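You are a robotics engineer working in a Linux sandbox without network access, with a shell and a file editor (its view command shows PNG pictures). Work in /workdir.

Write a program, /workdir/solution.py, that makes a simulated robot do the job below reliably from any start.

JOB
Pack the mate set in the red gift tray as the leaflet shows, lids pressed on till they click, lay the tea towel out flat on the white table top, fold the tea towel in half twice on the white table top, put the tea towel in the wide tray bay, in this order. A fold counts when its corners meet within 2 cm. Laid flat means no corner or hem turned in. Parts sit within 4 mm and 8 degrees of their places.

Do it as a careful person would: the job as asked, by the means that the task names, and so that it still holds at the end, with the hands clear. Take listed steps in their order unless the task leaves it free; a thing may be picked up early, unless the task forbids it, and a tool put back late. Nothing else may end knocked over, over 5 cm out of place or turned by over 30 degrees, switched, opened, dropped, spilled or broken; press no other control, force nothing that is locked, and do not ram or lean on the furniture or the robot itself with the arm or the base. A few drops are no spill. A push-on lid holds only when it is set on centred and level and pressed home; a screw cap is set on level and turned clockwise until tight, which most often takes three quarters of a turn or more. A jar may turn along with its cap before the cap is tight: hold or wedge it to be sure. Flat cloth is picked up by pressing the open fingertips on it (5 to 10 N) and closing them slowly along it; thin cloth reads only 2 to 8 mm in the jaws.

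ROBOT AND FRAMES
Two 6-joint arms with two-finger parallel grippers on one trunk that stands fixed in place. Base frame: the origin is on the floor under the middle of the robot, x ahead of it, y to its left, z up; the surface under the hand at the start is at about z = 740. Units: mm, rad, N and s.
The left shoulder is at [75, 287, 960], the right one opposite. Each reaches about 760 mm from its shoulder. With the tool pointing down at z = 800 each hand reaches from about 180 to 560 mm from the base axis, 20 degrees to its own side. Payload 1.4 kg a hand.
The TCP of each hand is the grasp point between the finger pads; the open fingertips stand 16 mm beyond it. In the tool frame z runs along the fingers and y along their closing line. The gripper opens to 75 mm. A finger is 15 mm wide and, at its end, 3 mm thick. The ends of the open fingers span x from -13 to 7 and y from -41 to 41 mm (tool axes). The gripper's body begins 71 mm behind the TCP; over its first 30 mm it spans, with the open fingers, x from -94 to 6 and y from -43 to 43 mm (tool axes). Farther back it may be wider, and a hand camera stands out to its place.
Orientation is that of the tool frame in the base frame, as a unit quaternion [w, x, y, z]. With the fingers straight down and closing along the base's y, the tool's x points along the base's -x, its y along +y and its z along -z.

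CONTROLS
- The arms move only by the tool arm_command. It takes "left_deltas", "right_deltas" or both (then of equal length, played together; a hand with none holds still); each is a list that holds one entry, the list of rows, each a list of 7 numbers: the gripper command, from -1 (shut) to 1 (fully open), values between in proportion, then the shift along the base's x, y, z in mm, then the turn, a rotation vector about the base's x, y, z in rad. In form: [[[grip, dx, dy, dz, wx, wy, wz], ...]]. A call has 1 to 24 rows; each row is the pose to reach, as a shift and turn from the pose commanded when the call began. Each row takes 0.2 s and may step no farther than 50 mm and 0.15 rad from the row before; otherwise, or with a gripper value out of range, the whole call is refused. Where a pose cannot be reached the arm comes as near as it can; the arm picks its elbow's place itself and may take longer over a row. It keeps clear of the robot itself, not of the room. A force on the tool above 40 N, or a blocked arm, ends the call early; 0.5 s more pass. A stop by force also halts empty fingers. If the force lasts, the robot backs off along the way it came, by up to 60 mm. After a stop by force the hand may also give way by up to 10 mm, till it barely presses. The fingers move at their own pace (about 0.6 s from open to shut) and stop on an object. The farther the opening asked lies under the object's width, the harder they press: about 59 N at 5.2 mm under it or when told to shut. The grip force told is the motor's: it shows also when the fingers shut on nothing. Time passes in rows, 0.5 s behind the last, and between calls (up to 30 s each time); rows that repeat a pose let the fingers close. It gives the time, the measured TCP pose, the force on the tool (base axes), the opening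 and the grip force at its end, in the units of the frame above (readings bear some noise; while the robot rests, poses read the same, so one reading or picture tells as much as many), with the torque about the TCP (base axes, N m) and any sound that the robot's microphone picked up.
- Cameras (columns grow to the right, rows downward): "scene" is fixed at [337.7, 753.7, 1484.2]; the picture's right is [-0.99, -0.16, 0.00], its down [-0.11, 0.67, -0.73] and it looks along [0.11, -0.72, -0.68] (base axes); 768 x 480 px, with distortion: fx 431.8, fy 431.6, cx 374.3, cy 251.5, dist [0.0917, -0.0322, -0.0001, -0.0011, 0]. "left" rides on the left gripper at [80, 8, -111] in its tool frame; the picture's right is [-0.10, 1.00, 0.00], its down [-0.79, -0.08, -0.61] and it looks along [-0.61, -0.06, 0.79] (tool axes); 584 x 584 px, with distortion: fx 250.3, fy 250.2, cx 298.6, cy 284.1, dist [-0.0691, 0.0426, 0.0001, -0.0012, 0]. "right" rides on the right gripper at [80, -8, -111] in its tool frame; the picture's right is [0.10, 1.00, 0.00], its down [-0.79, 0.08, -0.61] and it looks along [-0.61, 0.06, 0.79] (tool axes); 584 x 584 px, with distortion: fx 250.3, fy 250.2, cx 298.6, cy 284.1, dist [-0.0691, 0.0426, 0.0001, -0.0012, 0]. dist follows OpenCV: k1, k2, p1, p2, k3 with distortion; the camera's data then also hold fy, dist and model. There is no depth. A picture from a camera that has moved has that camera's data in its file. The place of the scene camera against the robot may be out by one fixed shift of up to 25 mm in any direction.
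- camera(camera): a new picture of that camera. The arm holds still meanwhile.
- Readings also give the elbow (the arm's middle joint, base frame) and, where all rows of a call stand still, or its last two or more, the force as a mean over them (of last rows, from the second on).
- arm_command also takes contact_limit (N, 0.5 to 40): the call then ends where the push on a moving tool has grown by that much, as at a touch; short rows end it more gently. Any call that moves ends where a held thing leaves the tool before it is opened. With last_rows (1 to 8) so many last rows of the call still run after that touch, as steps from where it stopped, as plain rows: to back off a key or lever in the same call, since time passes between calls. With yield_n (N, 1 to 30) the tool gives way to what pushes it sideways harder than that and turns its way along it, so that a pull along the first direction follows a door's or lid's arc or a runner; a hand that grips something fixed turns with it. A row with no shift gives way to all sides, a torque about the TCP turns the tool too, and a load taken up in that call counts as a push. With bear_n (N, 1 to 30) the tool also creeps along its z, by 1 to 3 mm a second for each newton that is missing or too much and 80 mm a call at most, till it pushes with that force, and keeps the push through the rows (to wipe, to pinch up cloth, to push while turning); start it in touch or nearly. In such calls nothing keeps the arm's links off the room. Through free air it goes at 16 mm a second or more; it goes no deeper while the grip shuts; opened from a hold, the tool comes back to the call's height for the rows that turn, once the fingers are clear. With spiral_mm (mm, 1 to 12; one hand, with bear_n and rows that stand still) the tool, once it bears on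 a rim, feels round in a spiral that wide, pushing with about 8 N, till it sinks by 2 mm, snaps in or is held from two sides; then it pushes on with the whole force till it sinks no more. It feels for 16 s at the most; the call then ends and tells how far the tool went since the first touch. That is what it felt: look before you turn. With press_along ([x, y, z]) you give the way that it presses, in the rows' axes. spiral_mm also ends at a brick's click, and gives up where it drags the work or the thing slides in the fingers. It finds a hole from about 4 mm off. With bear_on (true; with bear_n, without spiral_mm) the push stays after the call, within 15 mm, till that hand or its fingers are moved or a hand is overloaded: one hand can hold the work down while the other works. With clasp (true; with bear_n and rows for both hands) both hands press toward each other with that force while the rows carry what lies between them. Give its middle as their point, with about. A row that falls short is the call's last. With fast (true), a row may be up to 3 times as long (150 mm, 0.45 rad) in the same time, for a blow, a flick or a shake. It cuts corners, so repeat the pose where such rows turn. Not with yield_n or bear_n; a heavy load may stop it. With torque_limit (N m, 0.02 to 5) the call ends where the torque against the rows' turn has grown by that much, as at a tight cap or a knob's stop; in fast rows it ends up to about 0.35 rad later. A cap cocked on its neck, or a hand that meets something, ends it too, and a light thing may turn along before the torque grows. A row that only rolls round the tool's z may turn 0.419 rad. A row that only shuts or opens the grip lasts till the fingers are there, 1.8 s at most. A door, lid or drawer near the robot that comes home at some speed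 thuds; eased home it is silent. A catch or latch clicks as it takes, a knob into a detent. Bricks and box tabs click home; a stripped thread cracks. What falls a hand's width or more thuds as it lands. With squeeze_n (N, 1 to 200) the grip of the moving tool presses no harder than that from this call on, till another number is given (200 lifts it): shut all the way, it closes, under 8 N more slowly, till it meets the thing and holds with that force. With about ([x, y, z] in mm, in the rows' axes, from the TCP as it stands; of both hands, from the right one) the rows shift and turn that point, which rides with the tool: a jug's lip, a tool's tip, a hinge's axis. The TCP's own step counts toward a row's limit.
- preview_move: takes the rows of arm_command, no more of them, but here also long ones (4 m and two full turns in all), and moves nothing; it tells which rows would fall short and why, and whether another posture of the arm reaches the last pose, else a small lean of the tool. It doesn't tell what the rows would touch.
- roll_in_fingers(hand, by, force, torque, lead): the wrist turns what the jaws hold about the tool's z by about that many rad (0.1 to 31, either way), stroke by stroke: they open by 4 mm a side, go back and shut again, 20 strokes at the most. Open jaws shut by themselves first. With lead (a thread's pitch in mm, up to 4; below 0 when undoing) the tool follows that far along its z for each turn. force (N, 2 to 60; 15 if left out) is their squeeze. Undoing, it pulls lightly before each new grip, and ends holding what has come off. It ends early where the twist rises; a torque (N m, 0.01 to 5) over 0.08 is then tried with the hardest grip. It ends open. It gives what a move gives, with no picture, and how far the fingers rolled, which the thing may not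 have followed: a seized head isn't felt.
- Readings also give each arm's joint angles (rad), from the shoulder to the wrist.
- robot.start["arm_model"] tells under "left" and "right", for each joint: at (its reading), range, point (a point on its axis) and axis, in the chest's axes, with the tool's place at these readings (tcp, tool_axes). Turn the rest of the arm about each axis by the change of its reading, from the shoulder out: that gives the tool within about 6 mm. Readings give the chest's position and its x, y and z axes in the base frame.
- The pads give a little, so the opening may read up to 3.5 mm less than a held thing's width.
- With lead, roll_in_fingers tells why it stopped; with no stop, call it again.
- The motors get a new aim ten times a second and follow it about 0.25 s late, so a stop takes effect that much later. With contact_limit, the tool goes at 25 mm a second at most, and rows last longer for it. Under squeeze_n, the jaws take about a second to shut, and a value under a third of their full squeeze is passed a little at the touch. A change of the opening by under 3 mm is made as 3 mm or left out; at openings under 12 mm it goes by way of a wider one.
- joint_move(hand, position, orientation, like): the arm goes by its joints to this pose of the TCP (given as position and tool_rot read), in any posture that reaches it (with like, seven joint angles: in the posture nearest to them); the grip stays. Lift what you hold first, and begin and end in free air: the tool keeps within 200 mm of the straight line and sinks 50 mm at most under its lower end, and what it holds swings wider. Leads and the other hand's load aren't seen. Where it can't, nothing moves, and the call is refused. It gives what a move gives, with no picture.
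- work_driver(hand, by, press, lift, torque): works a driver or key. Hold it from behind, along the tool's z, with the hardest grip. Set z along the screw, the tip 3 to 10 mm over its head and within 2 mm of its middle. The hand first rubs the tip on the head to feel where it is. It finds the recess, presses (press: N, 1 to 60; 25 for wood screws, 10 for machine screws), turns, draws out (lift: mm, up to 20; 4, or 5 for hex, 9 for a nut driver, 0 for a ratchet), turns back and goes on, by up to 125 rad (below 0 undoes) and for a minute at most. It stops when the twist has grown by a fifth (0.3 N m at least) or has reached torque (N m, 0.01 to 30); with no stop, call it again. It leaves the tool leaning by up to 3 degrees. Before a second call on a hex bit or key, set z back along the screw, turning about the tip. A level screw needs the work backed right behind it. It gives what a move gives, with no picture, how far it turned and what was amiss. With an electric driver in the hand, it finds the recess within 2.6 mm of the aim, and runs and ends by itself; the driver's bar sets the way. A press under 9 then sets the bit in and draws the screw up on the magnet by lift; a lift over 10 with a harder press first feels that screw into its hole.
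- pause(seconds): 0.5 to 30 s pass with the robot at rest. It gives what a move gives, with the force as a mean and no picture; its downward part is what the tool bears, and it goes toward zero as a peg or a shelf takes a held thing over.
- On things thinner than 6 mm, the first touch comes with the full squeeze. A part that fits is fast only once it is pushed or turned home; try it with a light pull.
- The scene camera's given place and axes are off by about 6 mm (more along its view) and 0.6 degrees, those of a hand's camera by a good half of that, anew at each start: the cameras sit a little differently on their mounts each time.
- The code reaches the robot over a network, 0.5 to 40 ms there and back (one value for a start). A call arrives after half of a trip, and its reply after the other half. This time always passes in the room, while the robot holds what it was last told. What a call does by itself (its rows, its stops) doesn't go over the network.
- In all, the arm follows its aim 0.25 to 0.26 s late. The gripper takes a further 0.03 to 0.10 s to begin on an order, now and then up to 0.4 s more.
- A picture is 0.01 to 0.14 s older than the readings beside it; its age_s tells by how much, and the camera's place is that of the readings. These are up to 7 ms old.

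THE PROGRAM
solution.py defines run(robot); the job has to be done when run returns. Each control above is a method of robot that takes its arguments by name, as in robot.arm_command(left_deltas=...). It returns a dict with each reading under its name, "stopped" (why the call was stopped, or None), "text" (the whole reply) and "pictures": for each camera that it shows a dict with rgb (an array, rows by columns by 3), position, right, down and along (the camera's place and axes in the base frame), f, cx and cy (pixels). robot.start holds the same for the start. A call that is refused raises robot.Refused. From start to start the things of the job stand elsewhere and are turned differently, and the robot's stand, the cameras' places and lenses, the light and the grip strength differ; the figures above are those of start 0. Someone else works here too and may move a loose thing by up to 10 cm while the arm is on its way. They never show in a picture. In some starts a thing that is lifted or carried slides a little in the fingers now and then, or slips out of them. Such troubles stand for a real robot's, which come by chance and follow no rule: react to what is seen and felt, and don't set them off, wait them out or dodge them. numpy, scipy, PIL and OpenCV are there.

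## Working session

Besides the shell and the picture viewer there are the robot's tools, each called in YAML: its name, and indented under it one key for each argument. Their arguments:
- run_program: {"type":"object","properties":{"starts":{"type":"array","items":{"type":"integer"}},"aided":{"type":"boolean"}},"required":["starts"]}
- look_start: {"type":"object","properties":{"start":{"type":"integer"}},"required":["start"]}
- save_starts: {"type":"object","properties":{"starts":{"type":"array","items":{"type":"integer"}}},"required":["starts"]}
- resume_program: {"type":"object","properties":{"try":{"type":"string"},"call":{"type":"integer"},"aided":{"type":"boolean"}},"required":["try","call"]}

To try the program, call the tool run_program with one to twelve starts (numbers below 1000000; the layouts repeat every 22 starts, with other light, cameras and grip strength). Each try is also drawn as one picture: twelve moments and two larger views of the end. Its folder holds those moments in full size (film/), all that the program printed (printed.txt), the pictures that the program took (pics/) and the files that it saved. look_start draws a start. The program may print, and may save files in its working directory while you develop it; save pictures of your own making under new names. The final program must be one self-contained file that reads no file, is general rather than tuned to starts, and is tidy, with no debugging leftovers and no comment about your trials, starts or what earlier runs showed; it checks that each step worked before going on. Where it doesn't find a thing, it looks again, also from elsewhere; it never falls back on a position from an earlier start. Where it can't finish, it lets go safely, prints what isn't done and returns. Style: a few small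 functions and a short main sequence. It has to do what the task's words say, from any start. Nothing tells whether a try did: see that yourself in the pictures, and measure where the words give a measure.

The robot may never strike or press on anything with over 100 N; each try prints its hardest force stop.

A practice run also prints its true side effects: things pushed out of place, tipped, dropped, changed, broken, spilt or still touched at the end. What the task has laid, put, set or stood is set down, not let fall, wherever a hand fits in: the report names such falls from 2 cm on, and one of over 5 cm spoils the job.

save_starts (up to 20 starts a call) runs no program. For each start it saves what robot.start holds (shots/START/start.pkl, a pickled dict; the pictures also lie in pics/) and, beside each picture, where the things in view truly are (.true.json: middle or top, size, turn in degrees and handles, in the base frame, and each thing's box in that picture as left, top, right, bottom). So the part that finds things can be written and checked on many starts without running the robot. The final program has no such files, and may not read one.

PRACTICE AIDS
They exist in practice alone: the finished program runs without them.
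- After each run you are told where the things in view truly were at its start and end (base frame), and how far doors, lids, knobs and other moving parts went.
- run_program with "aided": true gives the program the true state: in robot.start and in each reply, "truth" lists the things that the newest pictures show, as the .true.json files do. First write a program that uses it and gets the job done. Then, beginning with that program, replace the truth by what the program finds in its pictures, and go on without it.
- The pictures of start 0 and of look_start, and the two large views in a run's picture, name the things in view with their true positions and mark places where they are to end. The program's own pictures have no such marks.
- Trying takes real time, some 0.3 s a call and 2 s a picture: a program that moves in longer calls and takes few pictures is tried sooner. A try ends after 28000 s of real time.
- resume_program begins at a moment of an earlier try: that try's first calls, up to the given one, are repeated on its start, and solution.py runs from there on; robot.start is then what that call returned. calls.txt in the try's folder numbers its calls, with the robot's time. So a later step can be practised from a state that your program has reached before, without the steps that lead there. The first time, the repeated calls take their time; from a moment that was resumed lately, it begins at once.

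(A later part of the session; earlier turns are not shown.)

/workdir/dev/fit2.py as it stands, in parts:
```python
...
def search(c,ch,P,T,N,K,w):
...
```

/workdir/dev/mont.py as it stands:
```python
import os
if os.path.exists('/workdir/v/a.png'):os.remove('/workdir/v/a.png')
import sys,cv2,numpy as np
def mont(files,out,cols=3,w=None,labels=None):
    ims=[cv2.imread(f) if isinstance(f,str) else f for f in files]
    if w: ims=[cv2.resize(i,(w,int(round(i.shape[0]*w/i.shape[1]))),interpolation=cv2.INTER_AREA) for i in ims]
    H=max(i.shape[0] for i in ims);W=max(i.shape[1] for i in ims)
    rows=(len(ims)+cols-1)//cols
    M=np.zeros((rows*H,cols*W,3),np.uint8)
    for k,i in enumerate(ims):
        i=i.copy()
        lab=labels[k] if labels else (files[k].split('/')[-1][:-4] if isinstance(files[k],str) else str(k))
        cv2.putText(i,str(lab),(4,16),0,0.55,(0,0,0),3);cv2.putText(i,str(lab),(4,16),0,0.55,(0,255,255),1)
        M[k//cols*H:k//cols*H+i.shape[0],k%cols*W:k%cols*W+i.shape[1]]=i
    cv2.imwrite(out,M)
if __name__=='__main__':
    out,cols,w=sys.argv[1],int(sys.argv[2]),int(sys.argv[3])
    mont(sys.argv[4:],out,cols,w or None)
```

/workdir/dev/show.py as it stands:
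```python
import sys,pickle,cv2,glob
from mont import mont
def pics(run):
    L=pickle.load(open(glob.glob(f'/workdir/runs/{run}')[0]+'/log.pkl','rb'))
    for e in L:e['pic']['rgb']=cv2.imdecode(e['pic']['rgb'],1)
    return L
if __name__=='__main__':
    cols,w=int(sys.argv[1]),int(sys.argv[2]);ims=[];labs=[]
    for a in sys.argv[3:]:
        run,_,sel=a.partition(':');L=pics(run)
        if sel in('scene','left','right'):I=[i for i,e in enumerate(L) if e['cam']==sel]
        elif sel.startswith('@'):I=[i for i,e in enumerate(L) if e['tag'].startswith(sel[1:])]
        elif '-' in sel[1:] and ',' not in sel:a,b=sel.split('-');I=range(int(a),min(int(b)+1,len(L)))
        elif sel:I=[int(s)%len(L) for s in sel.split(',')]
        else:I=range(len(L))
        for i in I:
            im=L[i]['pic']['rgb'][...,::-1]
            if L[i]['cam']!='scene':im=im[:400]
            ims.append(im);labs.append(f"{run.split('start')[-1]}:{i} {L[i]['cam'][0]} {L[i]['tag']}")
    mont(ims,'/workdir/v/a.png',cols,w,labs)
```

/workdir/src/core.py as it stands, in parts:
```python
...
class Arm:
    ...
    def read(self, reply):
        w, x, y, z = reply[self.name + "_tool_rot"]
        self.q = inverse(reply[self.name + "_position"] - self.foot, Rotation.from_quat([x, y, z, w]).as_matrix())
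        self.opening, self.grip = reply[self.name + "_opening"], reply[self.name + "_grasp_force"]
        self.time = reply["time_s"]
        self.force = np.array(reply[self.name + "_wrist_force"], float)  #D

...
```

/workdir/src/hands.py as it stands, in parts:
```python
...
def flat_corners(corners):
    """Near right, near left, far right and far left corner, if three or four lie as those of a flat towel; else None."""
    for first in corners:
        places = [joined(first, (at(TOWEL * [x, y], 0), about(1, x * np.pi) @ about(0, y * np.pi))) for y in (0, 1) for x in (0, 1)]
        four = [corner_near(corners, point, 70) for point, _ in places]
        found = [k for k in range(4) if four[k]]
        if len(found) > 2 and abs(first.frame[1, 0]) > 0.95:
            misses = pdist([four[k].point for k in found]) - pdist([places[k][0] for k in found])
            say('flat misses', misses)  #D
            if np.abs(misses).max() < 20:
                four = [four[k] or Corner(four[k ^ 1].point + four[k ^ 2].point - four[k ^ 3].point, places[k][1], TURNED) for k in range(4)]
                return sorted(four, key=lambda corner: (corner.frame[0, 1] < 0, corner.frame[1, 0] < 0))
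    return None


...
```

```bash
cd /workdir/dev; python3 show.py 3 480 053_start16:57,58,59,60,61,50; cat ../src/parts.py; grep -h "^short" ../runs/05[0-3]_start*/log.txt | wc -l
```

```text
# ---------------------------------------------------------------- the mate set

BOARD_TOP = TABLE + 6
RADIUS = 27.5
HEIGHTS = {"tin": 85.0, "cup": 79.0, "lid": 16.0}
LABEL_EDGES = np.array([2.4, 11.3, 16.7, 74.6])
CUP_PROFILE = np.array([[1.0, 6, 14, 24, 36, 50, 62, 72], [22.3, 24.3, 26.2, 26.5, 26.7, 26.5, 24.1, 24.4]])
CUP_RIM = np.array([73.9, 23.8, 78.9, 20.2])
TINTS = {"green": (-1, 1, 0), "pink": (0, -2, 2), "orange": (0.5, 0.5, -1), "cup": (-1.2, 0.8, -1)}


def paint(view, colour):
    """How much each pixel looks like this colour of the set, from 0 to 1."""
    red, yellow = view.r - view.g, view.g - view.b
    if colour == "green":
        return ramp(-red, 0.0, 0.45) * ramp(yellow, 0, 0.2)
    if colour == "pink":
        return ramp(-yellow - 0.25 * red, -0.01, 0.13) * ramp(red, 0.1, 0.3)
    if colour == "cup":
        return ramp(-view.g, 0.95, 1.25) * ramp(yellow, 0.05, 0.3) * ramp(red, 0.1, 0.3) * ramp(-view.r, 0.5, 0.8)
    return ramp(red, 0.28, 0.48) * ramp(yellow, 0.05, 0.3) * np.maximum(ramp(view.r, -0.9, -0.5), ramp(yellow, 0.8, 1.1))


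def flanks(heights, radii, eye):
    """Where the silhouette of a turned shape touches it: the angle from the eye's side, and both curves."""
    off = np.arccos(np.clip((radii - np.gradient(radii, heights) * (heights - eye[2])) / length(eye[:2]), -1, 1))
    angles = np.arctan2(eye[1], eye[0]) + np.array([off, -off])
    right, left = np.dstack([radii * np.cos(angles), radii * np.sin(angles), [heights] * 2])
    return np.degrees(off), [right, left[::-1]]


def part_outline(kind, colour):
    def outline(view, eye):
        layer, front = view.tint(TINTS[colour]), heading(eye)

        def arc(height, radius, half, middle=front):
            return circle(height * UP, radius, middle - half, middle + half, 16)

        if kind == "tin":
            off, curves = flanks(np.linspace(20, 70, 14), np.full(14, RADIUS), eye)
            curves += [arc(height, RADIUS, 0.85 * off[0])[::(-1) ** k] for k, height in enumerate(LABEL_EDGES)]
        elif kind == "lid":
            off = np.degrees(np.arccos(min(1, RADIUS / length(eye[:2]))))
            curves = [arc(-1.2, 27.7, off), *(arc(15.6, 27.2, 90 - off / 2, front + side * (90 + off / 2)) for side in (1, -1))]
            layer = view.tint((2, -2, 0)) if colour == "orange" else layer
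            return [(points, layer) for points in curves] + [(arc(15.6, 27.2, 0.8 * off), view.g)]
        else:
            heights = np.linspace(1, 70, 24)
            radii = CubicSpline(*CUP_PROFILE)(heights)
            off, curves = flanks(heights, radii, eye)
            curves += [arc(heights[0], radii[0], off[0]), arc(*CUP_RIM[:2], 55)[::-1]]
            return [(points, layer) for points in curves] + [(circle(CUP_RIM[2] * UP, CUP_RIM[3]), -view.g)]
        return [(points, layer) for points in curves]

    return outline


def spot(view, kind, colour, near, reach):
    """The pose of an upright part that stands within reach of a point, on the board or as high as that point; or None."""
    steps, floor = np.arange(-reach, reach + 1, 4.0), near[2] if near[2] > BOARD_TOP + 40 else BOARD_TOP
    spots = at(near, floor) + np.stack(np.meshgrid(steps, steps, [0]), -1).reshape(-1, 3)
    front = unit((view.eye[0] - spots) * [1, 1, 0])
    axes = np.stack([front, np.cross(UP, front), 0 * front + UP], 1)
    if kind == "lid":
        inside = np.vstack([circle(16 * UP, 20, 0, 315, 8), circle(6 * UP, 26, -40, 40, 3), [[0, 0, 16]]])
        outside = np.vstack([circle(16 * UP, 38, 90, 270, 7), circle(0 * UP, 38, -60, 60, 5)])
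    else:
        inside = np.vstack([circle(height * UP, 24, -55, 55, 3) for height in (9, 25, 58, 68)])
        outside = [[0, y, z] for y in (-38, 38) for z in (20, 40, 60)] + [[42, -15, 0], [42, 15, 0], [-40, 0, 90]]
    layer = (paint(view, colour) - 0.3) * view.free
    score = [sample(layer, view.project(spots[:, None] + np.array(points) @ axes)).mean(1) for points in (inside, outside)]
    score, peaks = score[0] - score[1], []
    while len(peaks) < 3 and score.max() > 0.3:
        apart = length(spots - spots[score.argmax()])
        peaks.append(spots[(score > score.max() - 0.08) & (apart < 25)].mean(0))
        score[apart < 40] = 0
    middle, pose, share = HEIGHTS[kind] / 2 * UP, None, 0
    for lean in [np.zeros(3), *circle(0, 0.18, 0, 300, 6)]:
        for peak in peaks:
            if share < 0.8:
                guess = peak + middle - turn(lean) @ middle, turn(lean)
                found = settle(view, kind, colour, guess, [10, 10, 1.5, 4, 4, 0])
                if found[1] > share and found[0][1][2, 2] > 0.95 and abs(found[0][0][2] - floor) < 12:
                    pose, share = found
    SCORE[:] = len(peaks), share  #D
    return pose if share > 0.5 else None


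def settle(view, kind, colour, guess, spread):
    """The best fit of a part near a guess of its pose, and the share of its outline that was found."""
    scale = 1000 / length(guess[0] - view.eye[0])
    return max((fit([view], part_outline(kind, colour), guess, spread, [*np.round(scale * np.array(first)), 3, 2])
                for first in ([1], [2, 1], [3.5, 2, 1])), key=lambda found: found[1])


def grounds(view):
    """How much each pixel looks like the board, and like the tray rather than its red gleam on steel."""
    red = cv2.morphologyEx(view.r - view.g, cv2.MORPH_OPEN, np.ones((5, 5)))
    return ramp(view.g - view.b, 0.05, 0.45), ramp(red, 0.25, 1.1)


def straw_outline(view, eye):
    """The straw lies along its x, with the bulb at the positive end."""
    across, layer = unit(np.cross(eye, [1, 0, 0])) * np.sign(eye[2]), -np.maximum(*grounds(view))
    angles = np.radians(np.linspace(-125, 125, 22))[:, None]
    bulb = [66.5, 0, 0] + 11 * np.cos(angles) * [1, 0, 0] + 6.7 * np.sin(angles) * across
    return [(line([-74, 0, 0], [52, 0, 0], 24)[::side] - side * 3.6 * across, layer) for side in (1, -1)] + [(bulb, layer)]


def spot_straw(view, near, reach):
    """The pose of the straw if it lies within reach of a point and at about that height, or None."""
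    steps = np.arange(-reach - 100, reach + 101, 2.0)
    spots = np.stack(np.meshgrid(steps, steps, [0], indexing="ij"), -1)[:, :, 0]
    layers = [np.float32(sample((0.4 - layer) * view.free, view.project(near + spots))) for layer in grounds(view)]
    inner, best = spots[reach // 2:-(reach // 2), reach // 2:-(reach // 2)], []
    for yaw in np.radians(np.arange(0, 360, 3)):
        x, y = np.moveaxis((inner @ about(2, yaw))[..., :2], 2, 0)
        beyond = np.minimum(np.hypot(np.maximum(np.abs(x) - 74, 0), y) - 3.5, np.hypot(np.maximum(np.abs(x - 66) - 4, 0), y) - 7)
        inside, *sides = (np.float32(mask / mask.sum()) for mask in (beyond < 0, *((np.abs(beyond - 5) < 3) & (side * y > 0) for side in (1, -1))))
        for layer in layers:
            score = np.minimum(*(cv2.matchTemplate(layer, inside - side, cv2.TM_CCORR) for side in sides))
            best.append((score.max(), yaw, steps[50 + np.array(np.unravel_index(score.argmax(), score.shape))]))
    best.sort(key=lambda entry: -entry[0])
    fits = [(*fit([view], straw_outline, (near + at(shift, 0), about(2, yaw + flip * np.pi)), [6, 6, 0.3, 0, 0.3, 4]), flip)
            for _, yaw, shift in best[:2] for flip in (0, 1)]
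    pose, share, _ = max(fits, key=lambda found: found[1] - 0.1 * found[2])
    SCORE[:] = round(float(best[0][0]), 2), round(float(share), 2)  #D
    return pose if share > (0.3 if reach < 100 else 0.5) and best[0][0] > 0.25 else None
305
```

View /workdir/v/a.png

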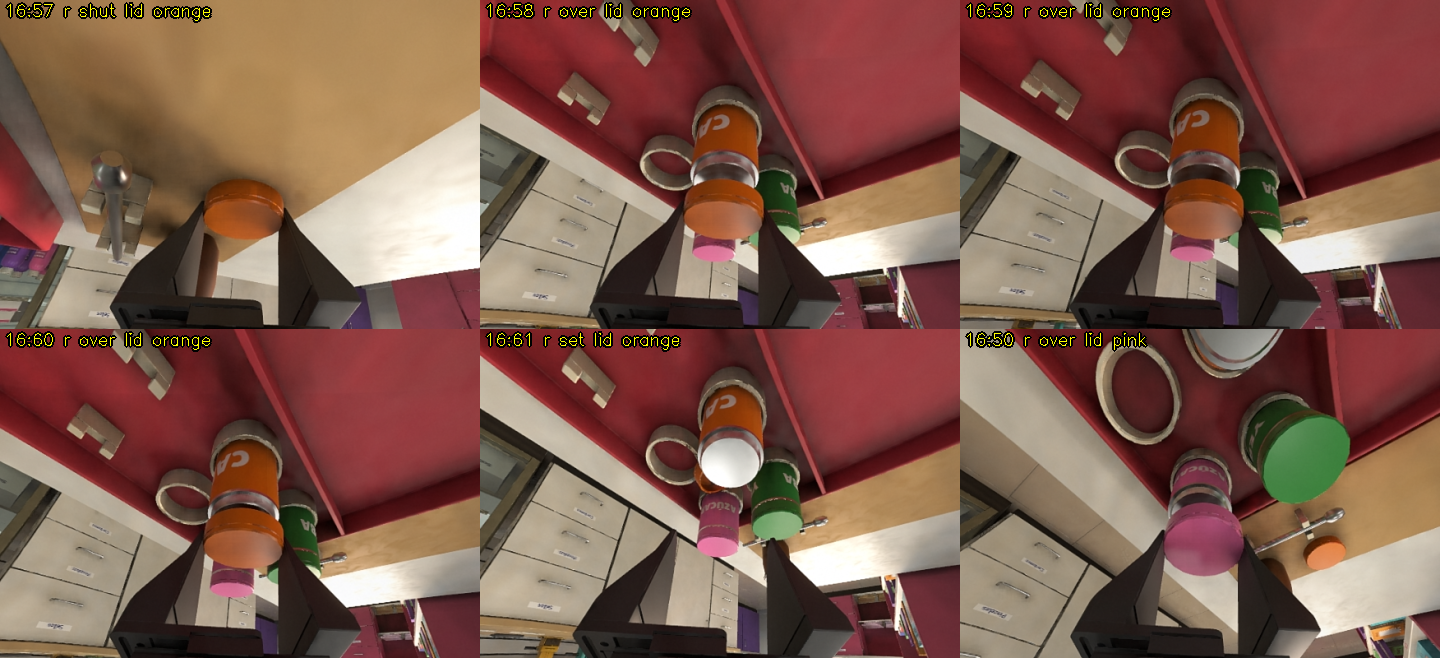

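```bash
cd /workdir; cat > dev/lidstat.py <<'E'
import glob,re,sys
rows=[]
for f in sorted(glob.glob('/workdir/runs/*_start*/log.txt')):
    r=int(f.split('/')[-2][:3])
    if r<int(sys.argv[1]): continue
    L=open(f).read().split('\n')
    for i,l in enumerate(L):
        if l.startswith('short'):
            j=i
            while not L[j].startswith('PIC'): j-=1
            if 'lid' not in L[j]: continue
            miss=[x for x in L[j:i] if x.startswith('miss')][0]
            snap=any('snap' in x for x in L[j:i])
            mv=[x for x in L[j:i] if x.startswith('  t')][-1]
            nxt=L[i+1:i+22]
            k=[n for n,x in enumerate(nxt) if x.startswith(('DONE','RESULT'))]
            nxt=nxt[:k[0]+1] if k else nxt
            st=[x for x in nxt if x.startswith('SET')]
            later=any('snap' in x for x in nxt)
            ih=[x for x in L[j:i] if x.startswith('in_hand')][0].split()[-1]
            print(f.split('/')[-2],L[j].split()[-1][:3],'sh',round(float(l.split()[1]),1),'S' if snap else 'l' if later else 'X',ih,re.sub(r'\s+',' ',miss[5:].split('tray')[0]),'|',re.sub(r'\s+',' ',re.search(r'e (\[.*?\])',mv).group(1)),re.sub(r'\s+',' ',re.search(r'F (\[.*?\])',mv).group(1)),'|',st and re.sub(r'\s+',' ',st[0].split('TRUE')[-1].split('tray')[0]))
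E
python3 dev/lidstat.py 30 > v/lid.txt; wc -l v/lid.txt; awk '{print $5}' v/lid.txt | sort | uniq -c; grep -v ' S ' v/lid.txt | cut -c1-190; grep ' S ' v/lid.txt | awk '{print $4}' | sort -n | awk '{a[NR]=$1} END{print a[1],a[int(NR*.1)],a[int(NR/2)],a[int(NR*.9)],a[NR]}'
```

```text
157 v/lid.txt
     70 S
     38 X
     49 l
050_start10 pin sh 14.0 X 0.34 [-3.1 5.2 4.1] TRUE [ -3. 3. -12.] tilt 5  | [-14.4 9.5 13.9] [-4.3 3. -0.9] | []
050_start10 pin sh 18.9 X 0.38 [-4.5 2. 2.2] TRUE [ -4. 2. -15.] tilt 4  | [-12.2 11.3 18.7] [-3.9 2.5 -0.4] | []
050_start10 pin sh 19.9 X 0.35 [-4.1 6. -2.1] TRUE [ -3. 4. -18.] tilt 4  | [-14. 8.3 19.7] [-3.3 3. -1. ] | []
050_start10 pin sh 18.0 X 0.33 [-6.8 3. -1.9] TRUE [ -5. 3. -19.] tilt 5  | [-12.2 10.7 17.8] [-2.9 3.1 -0.7] | []
050_start10 pin sh 20.8 X 0.34 [-6.8 1. 0.5] TRUE [ -6. 1. -17.] tilt 5  | [-11.1 11.9 20.6] [-1.4 1.9 -0.9] | []
050_start10 pin sh 17.1 X 0.35 [-3.9 5.5 2.6] TRUE [ -3. 3. -13.] tilt 5  | [-13.7 8.8 17. ] [-0.8 0.3 -0.2] | []
050_start10 pin sh 17.8 X 0.32 [-3.7 6.3 0.7] TRUE [ -3. 5. -15.] tilt 6  | [-13. 8.3 17.7] [-3.8 2.6 -0.3] | []
050_start10 pin sh 17.3 X 0.32 [-8.9 3.3 -1.5] TRUE [ -8. 3. -19.] tilt 6  | [-11.8 11.1 17.2] [-4.9 4.4 -1.2] | []
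050_start10 pin sh 14.0 X 0.36 [-6.4 2.8 -3.7] TRUE [ -5. 3. -22.] tilt 6  | [-5.6 6.2 13.8] [-4.3 4.2 -0.9] | []
050_start10 pin sh 17.1 X 0.35 [-7.1 2.8 -2.2] TRUE [ -5. 2. -19.] tilt 6  | [-11.3 11.8 17. ] [-3.6 3.1 0.3] | []
050_start3 ora sh -2.7 l 0.76 [-0.1 -0.8 -0.4] TRUE [ 1.7 -2.1 -16. ] tilt 2  | [ 0.5 10.9 -2.8] [ 1. 1.2 29.7] | []
050_start4 ora sh -5.2 X 0.67 [ 1.1 0.9 -0.4] TRUE [ 1.6 0.9 -17. ] tilt 2  | [12. 0.1 -5.1] [ 1.3 -0.4 24.2] | []
050_start4 ora sh -6.6 X 0.51 [-2. 0.4 -0.3] TRUE [ -0.4 -0.1 -21. ] tilt 18  | [-5.6 3.4 -6.6] [-0.9 -1. 23.3] | []
050_start4 ora sh -10.0 X 0.68 [0.3 1.7 0.5] TRUE [ -0.4 1.9 -19. ] tilt 21  | [10.8 -0.7 -9.9] [ 0. -3.1 17.5] | []
050_start4 ora sh -7.5 X 0.45 [ 0.9 -0.1 1. ] TRUE [ 2.6 -0.1 -24. ] tilt 23  | [-4.7 2.9 -7.5] [-2.2 -0.7 25.4] | []
050_start6 pin sh 10.5 X 0.36 [-3.7 2.4 -0.6] TRUE [ -2. 3. -19.] tilt 10  | [-5.8 3.1 11. ] [-4.9 2.3 -0.5] | []
050_start6 pin sh 10.3 X 0.34 [-2.9 2.7 2.4] TRUE [ -1. 3. -16.] tilt 10  | [-6.9 3.3 10.8] [-5.2 3.5 -1.2] | []
050_start6 pin sh 8.4 X 0.33 [-5.4 4.3 0. ] TRUE [ -4. 5. -19.] tilt 10  | [-4.5 2.2 8.8] [-2.4 0.8 -0.9] | []
050_start6 pin sh 9.0 X 0.34 [-4. 4.2 0.1] TRUE [ -2. 5. -19.] tilt 10  | [-7.2 2.8 9.4] [-5.5 2.5 -0.9] | []
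050_start6 pin sh 9.1 X 0.38 [-5.2 4.3 0.5] TRUE [ -4. 4. -18.] tilt 9  | [-4.9 2.1 9.6] [-4.5 2.9 -0.6] | []
050_start8 pin sh 8.9 X 0.36 [-6.3 5. -0.2] TRUE [ -5. 5. -19.] tilt 6  | [-11. 7.8 8.5] [-5.3 4.1 -0.9] | []
050_start8 pin sh 8.6 X 0.36 [-6.5 4.6 -1.1] TRUE [ -5. 4. -20.] tilt 6  | [-8.7 5.8 8.2] [-5.7 3.9 -1.1] | []
050_start8 pin sh 8.9 X 0.36 [-4.6 3.5 0.1] TRUE [ -3. 3. -19.] tilt 6  | [-12.4 8.4 8.5] [-5.5 3.4 -2.1] | []
050_start8 pin sh 8.2 X 0.35 [-6.4 4.9 -1.7] TRUE [ -5. 5. -20.] tilt 6  | [-8.2 4.6 7.7] [-6.7 5.3 -1.1] | []
050_start8 pin sh 8.6 X 0.72 [-4.5 4.2 0.9] TRUE [ -2. 4. -18.] tilt 6  | [-10.5 6.1 8.2] [-5.5 4.6 -0.5] | []
051_start16 gre sh -6.3 X 0.82 [-0.9 -0.5 -1.1] TRUE [ -2. -1. -14.] tilt 3  | [-3.9 -4.3 -6.2] [ 1.3 0.8 27.4] | []
051_start16 gre sh -6.1 X 0.43 [ 1.5 -1.3 -0.7] TRUE [ 0. -1. -15.] tilt 10  | [-5.7 -2.3 -6. ] [ 0.4 2.8 27.3] | []
051_start16 gre sh -5.2 X 0.44 [-0.3 0.2 0.9] TRUE [ -1. 0. -13.] tilt 10  | [-5.3 -2.8 -5.1] [ 2.1 1.9 28.7] | []
051_start16 gre sh -0.8 X 0.54 [ 1.6 0.5 -5.8] TRUE [ 0. 0. -20.] tilt 9  | [-5.6 -3.9 -0.7] [ 2.7 2.3 29.8] | []
051_start16 gre sh -5.9 X 0.38 [ 1.6 -0.5 1.6] TRUE [ 0. 0. -12.] tilt 9  | [-5. -2.2 -5.8] [ 1.6 -0.1 26.9] | []
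051_start18 ora sh 0.9 X 0.94 [-0.3 0.7 -0.7] TRUE [ 3. -3. -17.] tilt 1  | [-0.2 1.4 0.9] [-0.9 1.9 12.4] | []
051_start18 ora sh -16.8 X 0.39 [-0.8 -0.7 -3.1] TRUE [ 3.1 -5.3 -20. ] tilt 10  | [-12.4 13. -16.2] [-1.3 0.7 20.8] | []
051_start18 ora sh -19.8 X 0.18 [-0.1 -0.7 -2.1] TRUE [ 4. -4.8 -20. ] tilt 35  | [-16. 15.5 -19. ] [-5.9 2.6 27.8] | []
051_start18 ora sh -24.5 X 0.18 [1. 0.7 0.5] TRUE [ 5. -2.8 -19. ] tilt 44  | [-20.4 19.6 -23.5] [-3. 0.8 23.5] | []
051_start21 gre sh -7.9 X 0.78 [-0.8 1.4 0.5] TRUE [ -1. 1. -14.] tilt 0  | [-6.6 -3.1 -7.7] [-0.4 2.1 28.9] | []
051_start21 gre sh -6.4 X 0.67 [-1.1 1.4 -2.6] TRUE [ -1. 1. -17.] tilt 0  | [-5.6 -1.9 -6.2] [ 1.1 1.7 28. ] | []
051_start21 gre sh -6.1 X 0.61 [ 0.4 -0.1 2.3] TRUE [ 0. -1. -12.] tilt 0  | [-5.5 -1.7 -5.9] [ 2.5 2.2 30.6] | []
051_start21 gre sh -6.1 X 0.79 [-1.3 0.6 -1.1] TRUE [ -2. 0. -16.] tilt 0  | [-5.1 -2.1 -6. ] [ 1. 4.1 28.7] | []
052_start10 gre sh -0.7 l 0.67 [ 1.2 -0.8 1.2] TRUE [ 3. 0. -19.] tilt 3  | [ 0.8 -0.5 -1.7] [ 1.5 -1.9 7.7] |  [ 0. 0. -1.] tilt 0 
052_start10 pin sh -3.7 l 0.71 [-1.8 -1.5 -0.8] TRUE [ -1. 0. -18.] tilt 2  | [ 0.6 -1.6 -4.8] [ 1.4 -1.5 8. ] |  [-1. 1. -1.] tilt 0 
052_start10 ora sh -1.9 l 0.52 [0.9 0.4 1. ] TRUE [ 1. 0. -15.] tilt 2  | [-0.4 -0.5 -3. ] [-1.7 0.4 5.5] |  [ 0. 0. -1.] tilt 0 
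052_start11 gre sh -3.0 l 0.7 [ 0.2 -0.5 -1.7] TRUE [ 1. 0. -19.] tilt 1  | [-0.9 1.7 -3.9] [-0.2 -0.3 5.2] |  [ 1. 0. -1.] tilt 0 
052_start11 pin sh -2.4 l 0.75 [ 0.8 -1.6 2.4] TRUE [ 1. 0. -14.] tilt 3  | [-1.1 2.8 -3.4] [-1.2 1.1 6.4] |  [ 0. 0. -1.] tilt 0 
052_start11 ora sh 2.1 l 0.5 [0.8 0.3 0.3] TRUE [ 2. -1. -16.] tilt 0  | [-3.1 1.2 1.2] [-1.2 0.9 10.8] |  [-1. -1. -1.] tilt 0 
052_start12 gre sh 2.0 l 0.59 [-0. -1. 1.4] TRUE [ -1. -2. -12.] tilt 5  | [-1. -3.8 1. ] [-0.8 0.7 8.1] |  [-1. 0. -1.] tilt 0 
052_start12 pin sh -1.4 l 0.8 [0.3 0.1 2. ] TRUE [ 0. 1. -14.] tilt 3  | [-0.7 0.2 -2.4] [-1.3 1.3 8.1] |  [ 0. 0. -1.] tilt 0 
052_start12 ora sh -1.5 l 0.57 [-0.8 0.4 -0.7] TRUE [ -1. 0. -17.] tilt 2  | [ 1. 0.8 -2.5] [ 0.9 -0.5 6.2] |  [ 0. -1. -1.] tilt 0 
052_start16 gre sh -0.8 l 0.66 [ 0.6 -1.4 3.8] TRUE [ 1. -3. -11.] tilt 2  | [-2. -3.3 -1.8] [0.5 0.5 7.7] |  [ 1. 0. -1.] tilt 0 
052_start16 pin sh -3.9 l 0.86 [ 0.7 -0.8 2.3] TRUE [ 2. 1. -15.] tilt 3  | [ 0.8 0.6 -4.9] [ 0. -0.1 5.9] |  [ 0. 1. -1.] tilt 0 
052_start16 ora sh 3.4 l 0.56 [-0.4 0.8 -1.1] TRUE [ 1. -1. -18.] tilt 2  | [ 0.7 -1.6 2.3] [-1.6 0.5 10.6] |  [ 0. 0. -1.] tilt 0 
052_start18 gre sh -5.0 l 0.54 [ 2.9 1.2 -1.7] TRUE [ 5. 2. -21.] tilt 2  | [ 1.7 -0.4 -6. ] [ 2.2 -0.7 7.1] |  [-1. 0. -1.] tilt 0 
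052_start18 pin sh -1.8 l 0.81 [ 0.2 -1.6 2.4] TRUE [ 0. -1. -14.] tilt 2  | [-1. -0.5 -2.8] [0.1 1.5 6.5] |  [ 1. 0. -1.] tilt 0 
052_start18 ora sh 2.8 l 0.78 [0.1 0.4 1.2] TRUE [ 4. -4. -15.] tilt 1  | [2.1 0.4 1.7] [-2.9 1.5 13. ] |  [ 0. 0. -1.] tilt 0 
052_start21 gre sh -0.2 l 0.86 [ 0.3 1.8 -2.8] TRUE [ -1. 2. -16.] tilt 2  | [-1.3 -1.5 -1.1] [ 1.9 -1.9 11.9] |  [-1. 0. -1.] tilt 0 
052_start21 pin sh -3.4 l 0.75 [ 1. 0.2 -2.2] TRUE [ 1. 1. -19.] tilt 2  | [ 0.6 -1.2 -4.4] [-0.2 0.7 6.9] |  [-1. 1. -1.] tilt 0 
052_start21 ora sh -1.5 l 0.62 [ 0. -1. -0.8] TRUE [ 0. -1. -17.] tilt 2  | [-1.2 -2.1 -2.5] [-0.3 0.7 7.9] |  [ 1. 0. -1.] tilt 0 
052_start3 gre sh -5.4 l 0.84 [-1.3 -1.1 2. ] TRUE [ 0. 0. -17.] tilt 3  | [ 1. -0.1 -6.5] [0.1 0.5 6.6] |  [ 0. 1. -1.] tilt 0 
052_start3 pin sh -4.1 l 0.88 [-1.1 -0.8 2.2] TRUE [ 0. 0. -15.] tilt 3  | [-0.4 -0.9 -5.1] [-1.9 1.7 6.1] |  [ 0. 0. -1.] tilt 0 
052_start3 ora sh -1.7 l 0.63 [-0.7 -0. -2.4] TRUE [ -1. 0. -18.] tilt 1  | [-0.7 -0.6 -2.7] [ 2. -0.1 7.6] |  [-1. 0. -1.] tilt 0 
052_start38 gre sh -0.4 l 0.75 [-1.1 1.1 1.6] TRUE [ 0. -1. -15.] tilt 2  | [-0.3 -2. -1.4] [-1.3 0.6 7.3] |  [ 1. -1. -1.] tilt 0 
052_start38 pin sh -4.5 l 0.82 [ 0.2 -1.8 4.7] TRUE [ 2. -1. -13.] tilt 3  | [ 1.9 0.1 -5.6] [ 1.9 -2.3 7.3] |  [ 0. 0. -1.] tilt 0 
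052_start38 ora sh -1.9 l 0.66 [-2. 0.1 -2.8] TRUE [ -1. -1. -19.] tilt 0  | [ 0.8 1.9 -2.9] [ 0. -0.9 6.9] |  [ 0. -1. -1.] tilt 0 
052_start4 gre sh -0.3 l 0.77 [-1.4 1.4 0.6] TRUE [ -1. 0. -14.] tilt 1  | [-0.4 0.4 -1.3] [-0.8 -1.3 8.6] |  [ 0. 0. -1.] tilt 0 
052_start4 ora sh -0.9 l 0.55 [-0.2 0.5 1. ] TRUE [ 0. 0. -15.] tilt 2  | [ 0.5 -0.8 -1.9] [0.6 1.1 6.8] |  [ 0. 0. -1.] tilt 0 
052_start40 gre sh -4.7 l 0.71 [-0.4 1.8 0.5] TRUE [ 2. 3. -19.] tilt 3  | [ 0.4 -1.4 -5.8] [0.3 0.2 5.3] |  [ 1. 1. -1.] tilt 0 
052_start40 pin sh 4.8 l 0.75 [0.1 1.5 0.6] TRUE [ 0. 2. -14.] tilt 0  | [ 0.8 -0.9 3.8] [-1. -0.9 10.7] |  [ 0. 2. -3.] tilt 8 
052_start40 ora sh 3.6 l 0.96 [-1. 1. -0.6] TRUE [ 1. -1. -16.] tilt 1  | [ 2.7 -1.5 2.5] [-1.3 0.2 9. ] |  [ 0. 0. -1.] tilt 0 
052_start6 gre sh -2.5 l 0.75 [-0.6 0.1 -2. ] TRUE [ 0. 0. -19.] tilt 2  | [ 0.1 -0.6 -3.4] [0. 0.3 6.9] |  [ 1. 0. -1.] tilt 0 
052_start6 pin sh -2.4 l 0.68 [-1. -1.5 -0.7] TRUE [ 0. 0. -18.] tilt 3  | [ 0.7 -0.2 -3.4] [ 1.9 -0.3 8. ] |  [ 0. 0. -1.] tilt 0 
052_start6 ora sh -1.4 l 0.51 [-0.9 1.2 -1.4] TRUE [ -1. 1. -17.] tilt 2  | [ 2. -0.3 -2.4] [-1.1 -0.7 6.4] |  [-1. -1. -1.] tilt 0 
052_start8 gre sh -5.0 l 0.78 [-0.7 1.3 -2.5] TRUE [ 0. 1. -21.] tilt 1  | [ 0.6 0.4 -6. ] [-0.6 -1.3 7.8] |  [ 1. -1. -1.] tilt 0 
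052_start8 pin sh -2.9 l 0.74 [-1.6 -0.2 -2.3] TRUE [ -1. 1. -19.] tilt 2  | [ 0.8 -0.2 -3.9] [ 3.6 -3.3 8.1] |  [ 1. 0. -1.] tilt 0 
052_start8 ora sh -1.1 l 0.55 [-1.3 1.4 -0.5] TRUE [ -2. 1. -16.] tilt 1  | [ 0.6 0.2 -2.1] [ 1.7 -1.7 9.4] |  [-1. 0. -1.] tilt 0 
053_start16 gre sh -0.9 l 0.57 [2. 0.2 5.4] TRUE [ 2. -1. -9.] tilt 3  | [-1.8 -1.8 -1.9] [-0.9 0.4 6.1] |  [ 1. -1. -1.] tilt 0 
053_start16 ora sh 4.2 X 0.62 [-0.4 -1.4 0.1] TRUE [ 1. -3. -17.] tilt 2  | [ 1.6 -1. 3.2] [-1.6 -0.1 9.8] |  [-39. 50. 66.] tilt 149 
053_start50 gre sh -3.4 l 0.79 [ 0.4 1.6 -2.4] TRUE [ 1. 1. -20.] tilt 2  | [ 0.5 2.2 -4.5] [-0.4 0.8 6.4] |  [ 0. -1. -1.] tilt 0 
053_start50 pin sh -3.7 l 0.79 [-0.5 -0.4 -1.2] TRUE [ 1. 1. -19.] tilt 3  | [ 1.6 1.5 -4.7] [ 1.6 -1. 9.2] |  [ 0. 0. -1.] tilt 0 
053_start50 ora sh -0.7 l 0.57 [ 1. 0.4 -0.4] TRUE [ 1. 0. -16.] tilt 2  | [ 0.5 -0.4 -1.7] [-0.4 0.4 6.1] |  [ 0. -1. -1.] tilt 0 
053_start66 gre sh 4.8 l 0.7 [-1.1 -1.5 -0.1] TRUE [ 2. -3. -16.] tilt 0  | [-1.6 0.2 3.8] [-1.2 1.6 11.3] |  [-1. 0. -1.] tilt 0 
053_start66 pin sh -2.1 l 0.68 [ 1.1 -0.3 -2.2] TRUE [ 2. 0. -18.] tilt 2  | [-0.8 0.9 -3.1] [-3.4 2. 6.6] |  [ 0. 0. -1.] tilt 0 
053_start66 ora sh 2.8 l 0.55 [ 1.1 0.9 -0.2] TRUE [ 2. 0. -16.] tilt 0  | [-1.4 0.1 1.8] [ 0. -0.6 7.1] |  [-1. 1. -1.] tilt 0 
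053_start76 gre sh 1.5 l 0.65 [-1.1 -1.1 -1.8] TRUE [ 0. 0. -20.] tilt 0  | [-1.2 1.5 0.5] [ 1. -1.3 10.2] |  [ 0. -1. -1.] tilt 0 
053_start76 pin sh -2.7 l 0.71 [-0.1 0.1 -0. ] TRUE [ 1. 1. -16.] tilt 2  | [-0.4 0.9 -3.7] [0.8 0.5 8.5] |  [ 1. -1. -1.] tilt 0 
053_start76 ora sh -1.5 l 0.62 [-0.3 -0.2 0.4] TRUE [ 0. 0. -15.] tilt 1  | [-1.6 -1.2 -2.5] [1.1 0.2 9.1] |  [ 0. 0. -1.] tilt 0 
053_start8 gre sh -4.7 l 0.67 [ 1.3 -0.8 2.7] TRUE [ 2. -1. -16.] tilt 2  | [ 1.4 1.1 -5.7] [-1.4 0.5 6.5] |  [ 1. 0. -1.] tilt 0 
053_start8 pin sh -3.0 l 0.73 [-0.2 -0.4 -1.3] TRUE [ 1. 1. -18.] tilt 3  | [-1. -0.8 -4. ] [ 0.1 -0.2 8.7] |  [ 0. 1. -1.] tilt 0 
053_start8 ora sh -2.0 l 0.66 [-0.1 -0.5 -0.7] TRUE [ 0. -1. -17.] tilt 2  | [ 0.8 -0.5 -3. ] [-0.5 -1. 5.3] |  [-1. 0. -1.] tilt 0 
-12.2 -10.7 -7.5 -4.5 -2.0
```

```bash
cd /workdir; L=runs/053_start16/log.txt; n=$(grep -n "no click" $L | head -1 | cut -d: -f1); sed -n "$((n+30)),$((n+260))p" $L | grep -v "^  t.*op [0-9.]*  $" | grep -v "None}" | grep -v "^PIC" | cut -c1-200 | head -50
```

```text
look_for {('lid', 'orange'): array([ 350.6, -525.4,  745. ])}
look_for {('cup', 'cup'): None, ('lid', 'orange'): array([ 349.5, -522.2,  744.7])}
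look_for {('lid', 'orange'): array([ 321.3, -453.6,  753.9])}
look_for {('lid', 'orange'): array([ 368.7, -507.4,  746.1])}
look_for {('cup', 'cup'): array([ 574. , -543. ,  744.3]), ('lid', 'orange'): array([ 365.4, -515.3,  746.2])}
  t292.5 r495 r n4 [ 367.6 -513.5  787.7] e [-0.7 29.4 31.4] [ 8.1 -0.7  2. ] F [ 0.2 -0.7  1.2] op 71.5  stopped in row 3 (right hand): the force on the tool passed its limit at 42 N (the readings ar
    >> ['stopped in row 3 (right hand): the force on the tool passed its limit at 42 N (the readings are from after the']
  t296.6 r504 r n5 [ 367.6 -513.5  766.7] e [-0.6 29.6 49.9] [ 8.3 -1.6  2.9] F [0.9 0.1 1.9] op 71.5  stopped in row 5 (right hand): the force on the tool passed its limit at 45 N (the readings are f
    >> ['stopped in row 5 (right hand): the force on the tool passed its limit at 45 N (the readings are from after the']
  t300.0 r513 r n3 [ 367.6 -513.5  766.7] e [-3.6 32.7 50. ] [ 9.6 -1.4  3. ] F [-1.1  0.   3.6] op 71.5  stopped in row 3 (right hand): the force on the tool passed its limit at 42 N (the readings ar
    >> ['stopped in row 3 (right hand): the force on the tool passed its limit at 42 N (the readings are from after the']
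RESULT NOT DONE the orange lid is not packed
corners []
STATE 0 ([-298, -488, -227, -231, -292, -266], [0, 0, 0, 0], 0.18, 815.0) []
RESULT plan near -8.0 False
stripe_end [384.3  95.6 750. ] [0.5 0.8 0. ] 2
take_end right False [399.1 118.9 742. ] 0 58 48
floor [9.2]
held [(2.9, 55.1)]
stripe_end [278.8 116.5 742. ] [ 1. -0. -0.] 2
take_end left False [291.7 112.3 742. ] 0 -1 42
floor [-1.8]
held [(1.9, 54.6)]
stripe_end [204.2 123.9 742. ] [ 1.  -0.3 -0. ] 2
take_end right False [217.8 123.8 742. ] 0 -18 42
floor [6.1]
held [(2.9, 6.5)]
stretch 280 281
stretch 300 301
stretch 320 320
stretch 340 340
stretch 360 360
stretch 380 374
stretch 400 384
  t406.3 r863 r n8 [235.3 -23.6 797.2] e [ 4.6 -0.3  4.2] [ 0.5 -1.6 -0. ] F [-4.1 -0.2 -0.1] op 2.9 {'fast': True} 
  t406.3 r863 l n8 [235.2 353.9 797.2] e [-1.8  3.   2.4] [1.2 0.1 0.3] F [-2.4 -3.1  0.2] op 1.9 {'fast': True} 
RESULT lay near 378
corners [(array([526., 387.]), 'O'), (array([519., -73.]), 'O')]
STATE 1 ([-7, 1, 0, -18, -16, 1], [0, 13, 0, 0], 0.95, 755.0) ['near']
RESULT plan far 2.0 False
take_end right True [508.7 -41.3 744. ] 0 -2 44
floor [2.6]
held [(2.2, 54.3)]
take_end left True [525.4 347.4 744. ] 0 -3 44
floor [-3.1]
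  t461.2 r985 l n5 [528.9 347.3 766. ] e [-0.   0.9  0.5] [0.2 0.3 0.3] F [-0.9  1.1 -1.3] op 0.0  stopped in row 5 (left hand): the held thing left the tool; the commanded pose is now the measured on
    >> ['stopped in row 5 (left hand): the held thing left the tool; the commanded pose is now the measured one']
held [(0.0, 41.7)]
take_end left True [520.5 346.7 744. ] 0 -2 49
floor [-3.6]
```

```bash
cd /workdir; for f in runs/053_start*/log.txt runs/052_start*/log.txt; do awk -v f=$(echo $f | cut -d/ -f2 | sed 's/_start/_/') '/^corners/{c=$0} /^STATE/{s=$0; getline n; if (n ~ /^flat misses/ || s ~ /0\.9[0-9]|, 1\.0,/) print f, c, "|", s, "|", (n ~ /^flat/ ? n : "")}' $f; done | sed 's/array(//g; s/\.\]), /] /g; s/[(),'"'"']//g; s/corners //; s/STATE //; s/flat misses//; s/\. / /g; s/  */ /g' | cut -c1-200
```

```text
053_1 [[198 401] O [213 -70] O [529 413] O [552 -52] O] | 1 [3 9 -20 1 -16 4] [0 0 0 0] 0.97 756.0 [near] | [ 11 -13.2 -0.6 2.6 -5.7 5.3]
053_1 [[200 -46] E [213 426] O [556 404] O [543 -68] O] | 2 [-3 10 1 -3 -8 7] [13 14 0 7] 0.99 760.0 [near far] | [12.6 -1.1 -1.1 18.9 -2 12.1]
053_1 [[538 332] O] | 3 [0 -4 4 -1 -6 -15] [12 9 0 7] 0.98 757.0 [near far near] | 
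053_1 [[211 -40] O [546 -81] T [530 407] T [502 -66] E] | 5 [-62 -15 -33 -33 -101 -30] [17 0 0 43] 0.91 784.0 [near far near near far] | 
053_1 [[203 -62] O [546 -60] E] | 6 [-98 -41 -14 -30 -78 -15] [0 1 0 34] 0.93 775.0 [near far near near far near] | 
053_11 [[201 -5] O [205 461] O [546 463] O [547 -10] O] | 2 [8 -1 -6 -3 -3 -6] [0 0 0 0] 0.96 758.0 [near far] | [ 6.6 1.4 7.2 7.2 -3.4 12.7]
053_11 [[216 -20] O [214 454] O [556 453] O [562 -21] O] | 2 [9 11 -3 5 6 11] [6 3 0 15] 1.0 756.0 [near far] | [14.5 0.8 7.6 14.1 -3.1 14.2]
053_16 [[526 387] O [519 -73] O] | 1 [-7 1 0 -18 -16 1] [0 13 0 0] 0.95 755.0 [near] | 
053_16 [[202 403] O [203 -64] O [546 400] O [548 -71] O] | 2 [8 9 4 1 5 5] [0 9 0 0] 1.0 750.0 [near far] | [ 7.5 -1 11.6 2 -0.4 10.5]
053_16 [[213 -59] O [214 413] O [555 399] E [550 -71] O] | 2 [-7 11 -14 -14 -29 6] [0 0 0 20] 0.98 761.0 [near far] | [11.5 -8.4 -4.1 13.3 -4.6 9.6]
053_3 [[200 -67] E [533 412] T [555 -53] O] | 1 [6 -37 -27 -3 -25 -59] [0 2 0 0] 0.92 766.0 [near] | [10.3 7.9 5.4]
053_3 [[208 -59] O [225 414] O [566 400] O [552 -73] O] | 4 [7 5 -3 0 0 2] [0 5 0 0] 0.99 750.0 [near far near far] | [12.6 -0.3 6.8 11.3 -3.9 13.1]
053_3 [[251 319] O [ 394 -121] O [563 422] E [567 -73] O] | 2 [-2 -8 -214 -5 -245 -17] [0 0 0 0] 0.7 761.0 [near far] | [ 2.9 -16.6 -6.2]
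053_3 [[274 -41] O [284 432] O [548 415] E [533 -41] O] | 3 [-13 -29 -77 -101 -74 8] [4 1 0 3] 0.85 759.0 [near far far] | [ 12.2 -40.7 -85.6]
053_3 [[203 408] O [209 -64] O [552 398] E [552 -66] O] | 4 [-1 14 3 1 -6 8] [0 15 0 2] 0.98 756.0 [near far far near] | [12.4 4.4 13.9 0.4 -2.4 4 ]
053_31 [[227 -76] O [511 424] O [550 -45] O] | 1 [7 7 -38 -6 -34 -7] [0 0 0 0] 0.95 763.0 [near] | [-19.9 0 10.8]
053_31 [[202 -41] O [227 429] O [575 394] O [539 -73] O] | 3 [6 -1 0 -1 7 1] [0 0 1 0] 0.99 750.0 [near near far] | [11.4 -6.4 -1.3 16.4 4.9 8.8]
053_31 [[205 410] O [248 -62] O [550 406] O] | 2 [7 -39 5 -36 -25 -60] [0 20 9 8] 0.92 769.0 [near far] | [ 13.7 0.2 -18.5]
053_31 [[540 350] O] | 4 [-6 11 1 -5 -12 7] [0 0 0 9] 0.97 754.0 [near far far near] | 
053_31 [[539 349] O] | 5 [-6 11 1 -5 -12 7] [0 0 0 9] 0.97 754.0 [near far far near far] | 
053_31 [[343 -85] T [538 352] O] | 6 [-9 -4 -2 -48 -32 3] [0 2 0 10] 0.92 775.0 [near far far near far near] | 
053_31 [[344 -86] T [539 353] O] | 7 [-9 -4 -2 -48 -32 3] [0 2 0 10] 0.92 775.0 [near far far near far near far] | 
053_31 [[532 358] O] | 8 [-7 -4 1 -58 -35 4] [0 0 0 11] 0.92 769.0 [near far far near far near far near] | 
053_37 [[529 387] O [531 -74] O] | 1 [2 -2 4 -17 2 9] [0 0 0 0] 0.97 757.0 [near] | 
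053_37 [[203 -61] O [215 408] O [557 394] O [550 -76] O] | 2 [6 6 6 1 10 7] [0 0 2 0] 1.0 748.0 [near far] | [ 8.8 2.1 1.2 13.1 -3 9.7]
053_37 [[214 376] O [240 -90] O [554 386] O [568 -85] O] | 2 [-1 -1 -4 -14 -7 4] [0 11 0 0] 0.97 752.0 [near far] | [ 7.1 -5.1 6.3 -4.5 -16.8 11.4]
053_37 [[209 409] O [545 402] O] | 2 [2 -48 -10 -24 -17 -55] [2 13 0 0] 0.92 763.0 [near far] | 
053_37 [[222 402] O [210 -68] O [531 398] O [557 -71] O] | 3 [7 8 -19 -1 -6 10] [4 11 0 0] 0.96 759.0 [near far near] | [ 10.4 -35 -8.8]
053_37 [[204 -51] O [219 417] O [558 396] T [545 -73] O] | 4 [5 14 -38 -1 -69 -38] [2 11 0 0] 0.98 752.0 [near far near far] | [ 8.7 -3.1 -4.3 14.2 -4.5 9.5]
053_39 [[196 408] O [195 -67] O [539 399] T [542 -64] O] | 1 [-1 -18 -40 8 4 8] [0 0 0 0] 0.98 758.0 [near] | [15.2 -1.8 10.2 3.9 1.7 2.5]
053_39 [[247 52] O [300 515] O [591 15] O] | 2 [-2 -37 -67 7 -5 -3] [0 0 0 0] 0.95 762.0 [near far] | [6 0.8 3.4]
053_50 [[200 409] O [192 -65] O [543 388] O [524 -78] O] | 1 [6 0 1 -3 8 6] [0 0 5 1] 0.97 749.0 [near] | [ 13.3 -1.7 10.2 -2.6 -12.3 6.6]
053_50 [[198 -38] O [214 432] O [553 416] O [542 -57] O] | 2 [5 8 1 8 10 11] [0 0 0 0] 0.99 747.0 [near far] | [ 9.8 -0.1 0.6 13.6 -6.3 12.7]
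053_66 [[211 -68] O [516 423] O [554 -44] O] | 1 [4 6 -22 1 -10 6] [0 6 0 0] 0.97 757.0 [near] | [-1.7 2.9 8.5]
053_66 [[192 -57] O [547 403] O [538 -68] O] | 3 [8 12 1 6 7 10] [0 7 0 0] 1.0 748.0 [near near far] | [ 1.1 6.1 12 ]
053_73 [[205 -28] O [526 462] O [543 -7] O] | 1 [5 7 -9 -1 -4 5] [0 2 0 1] 0.98 751.0 [near] | [-6.8 10.8 8.8]
053_76 [[197 -71] O [528 400] O [536 -71] O] | 1 [10 1 -41 1 -17 -1] [0 1 0 20] 0.97 761.0 [near] | [-5.6 1.5 11.8]
053_76 [[465 77] O [403 543] O] | 2 [7 -2 -62 3 -31 -1] [-5 1 0 -53] 0.94 748.0 [near near] | 
053_76 [[198 -33] O [225 434] O [568 408] O [541 -63] O] | 3 [8 6 5 5 12 6] [1 2 0 2] 0.99 748.0 [near near far] | [ 8.6 -0.2 1.3 14.6 -0.8 11.9]
053_76 [[213 345] O [ 302 -122] T [559 383] O [595 -81] T] | 2 [-22 -51 9 -134 -50 -3] [0 33 32 0] 0.89 774.0 [near far] | [ 15.4 2.6 -2.4 -8.4 -49.1 6 ]
053_8 [[205 -73] O [538 403] O [542 -61] O] | 1 [5 9 -22 1 -29 -13] [0 0 0 0] 0.98 755.0 [near] | [-7.7 6.1 4.1]
053_8 [[468 69] O [425 536] O] | 2 [7 4 -30 4 -24 -11] [0 0 0 -19] 0.98 748.0 [near near] | 
053_8 [[198 -55] O [210 420] O [549 400] O [542 -68] O] | 3 [10 4 -12 3 5 9] [3 1 0 0] 0.99 756.0 [near near far] | [15.1 -0.4 -0.3 15.3 -5.7 8.2]
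```

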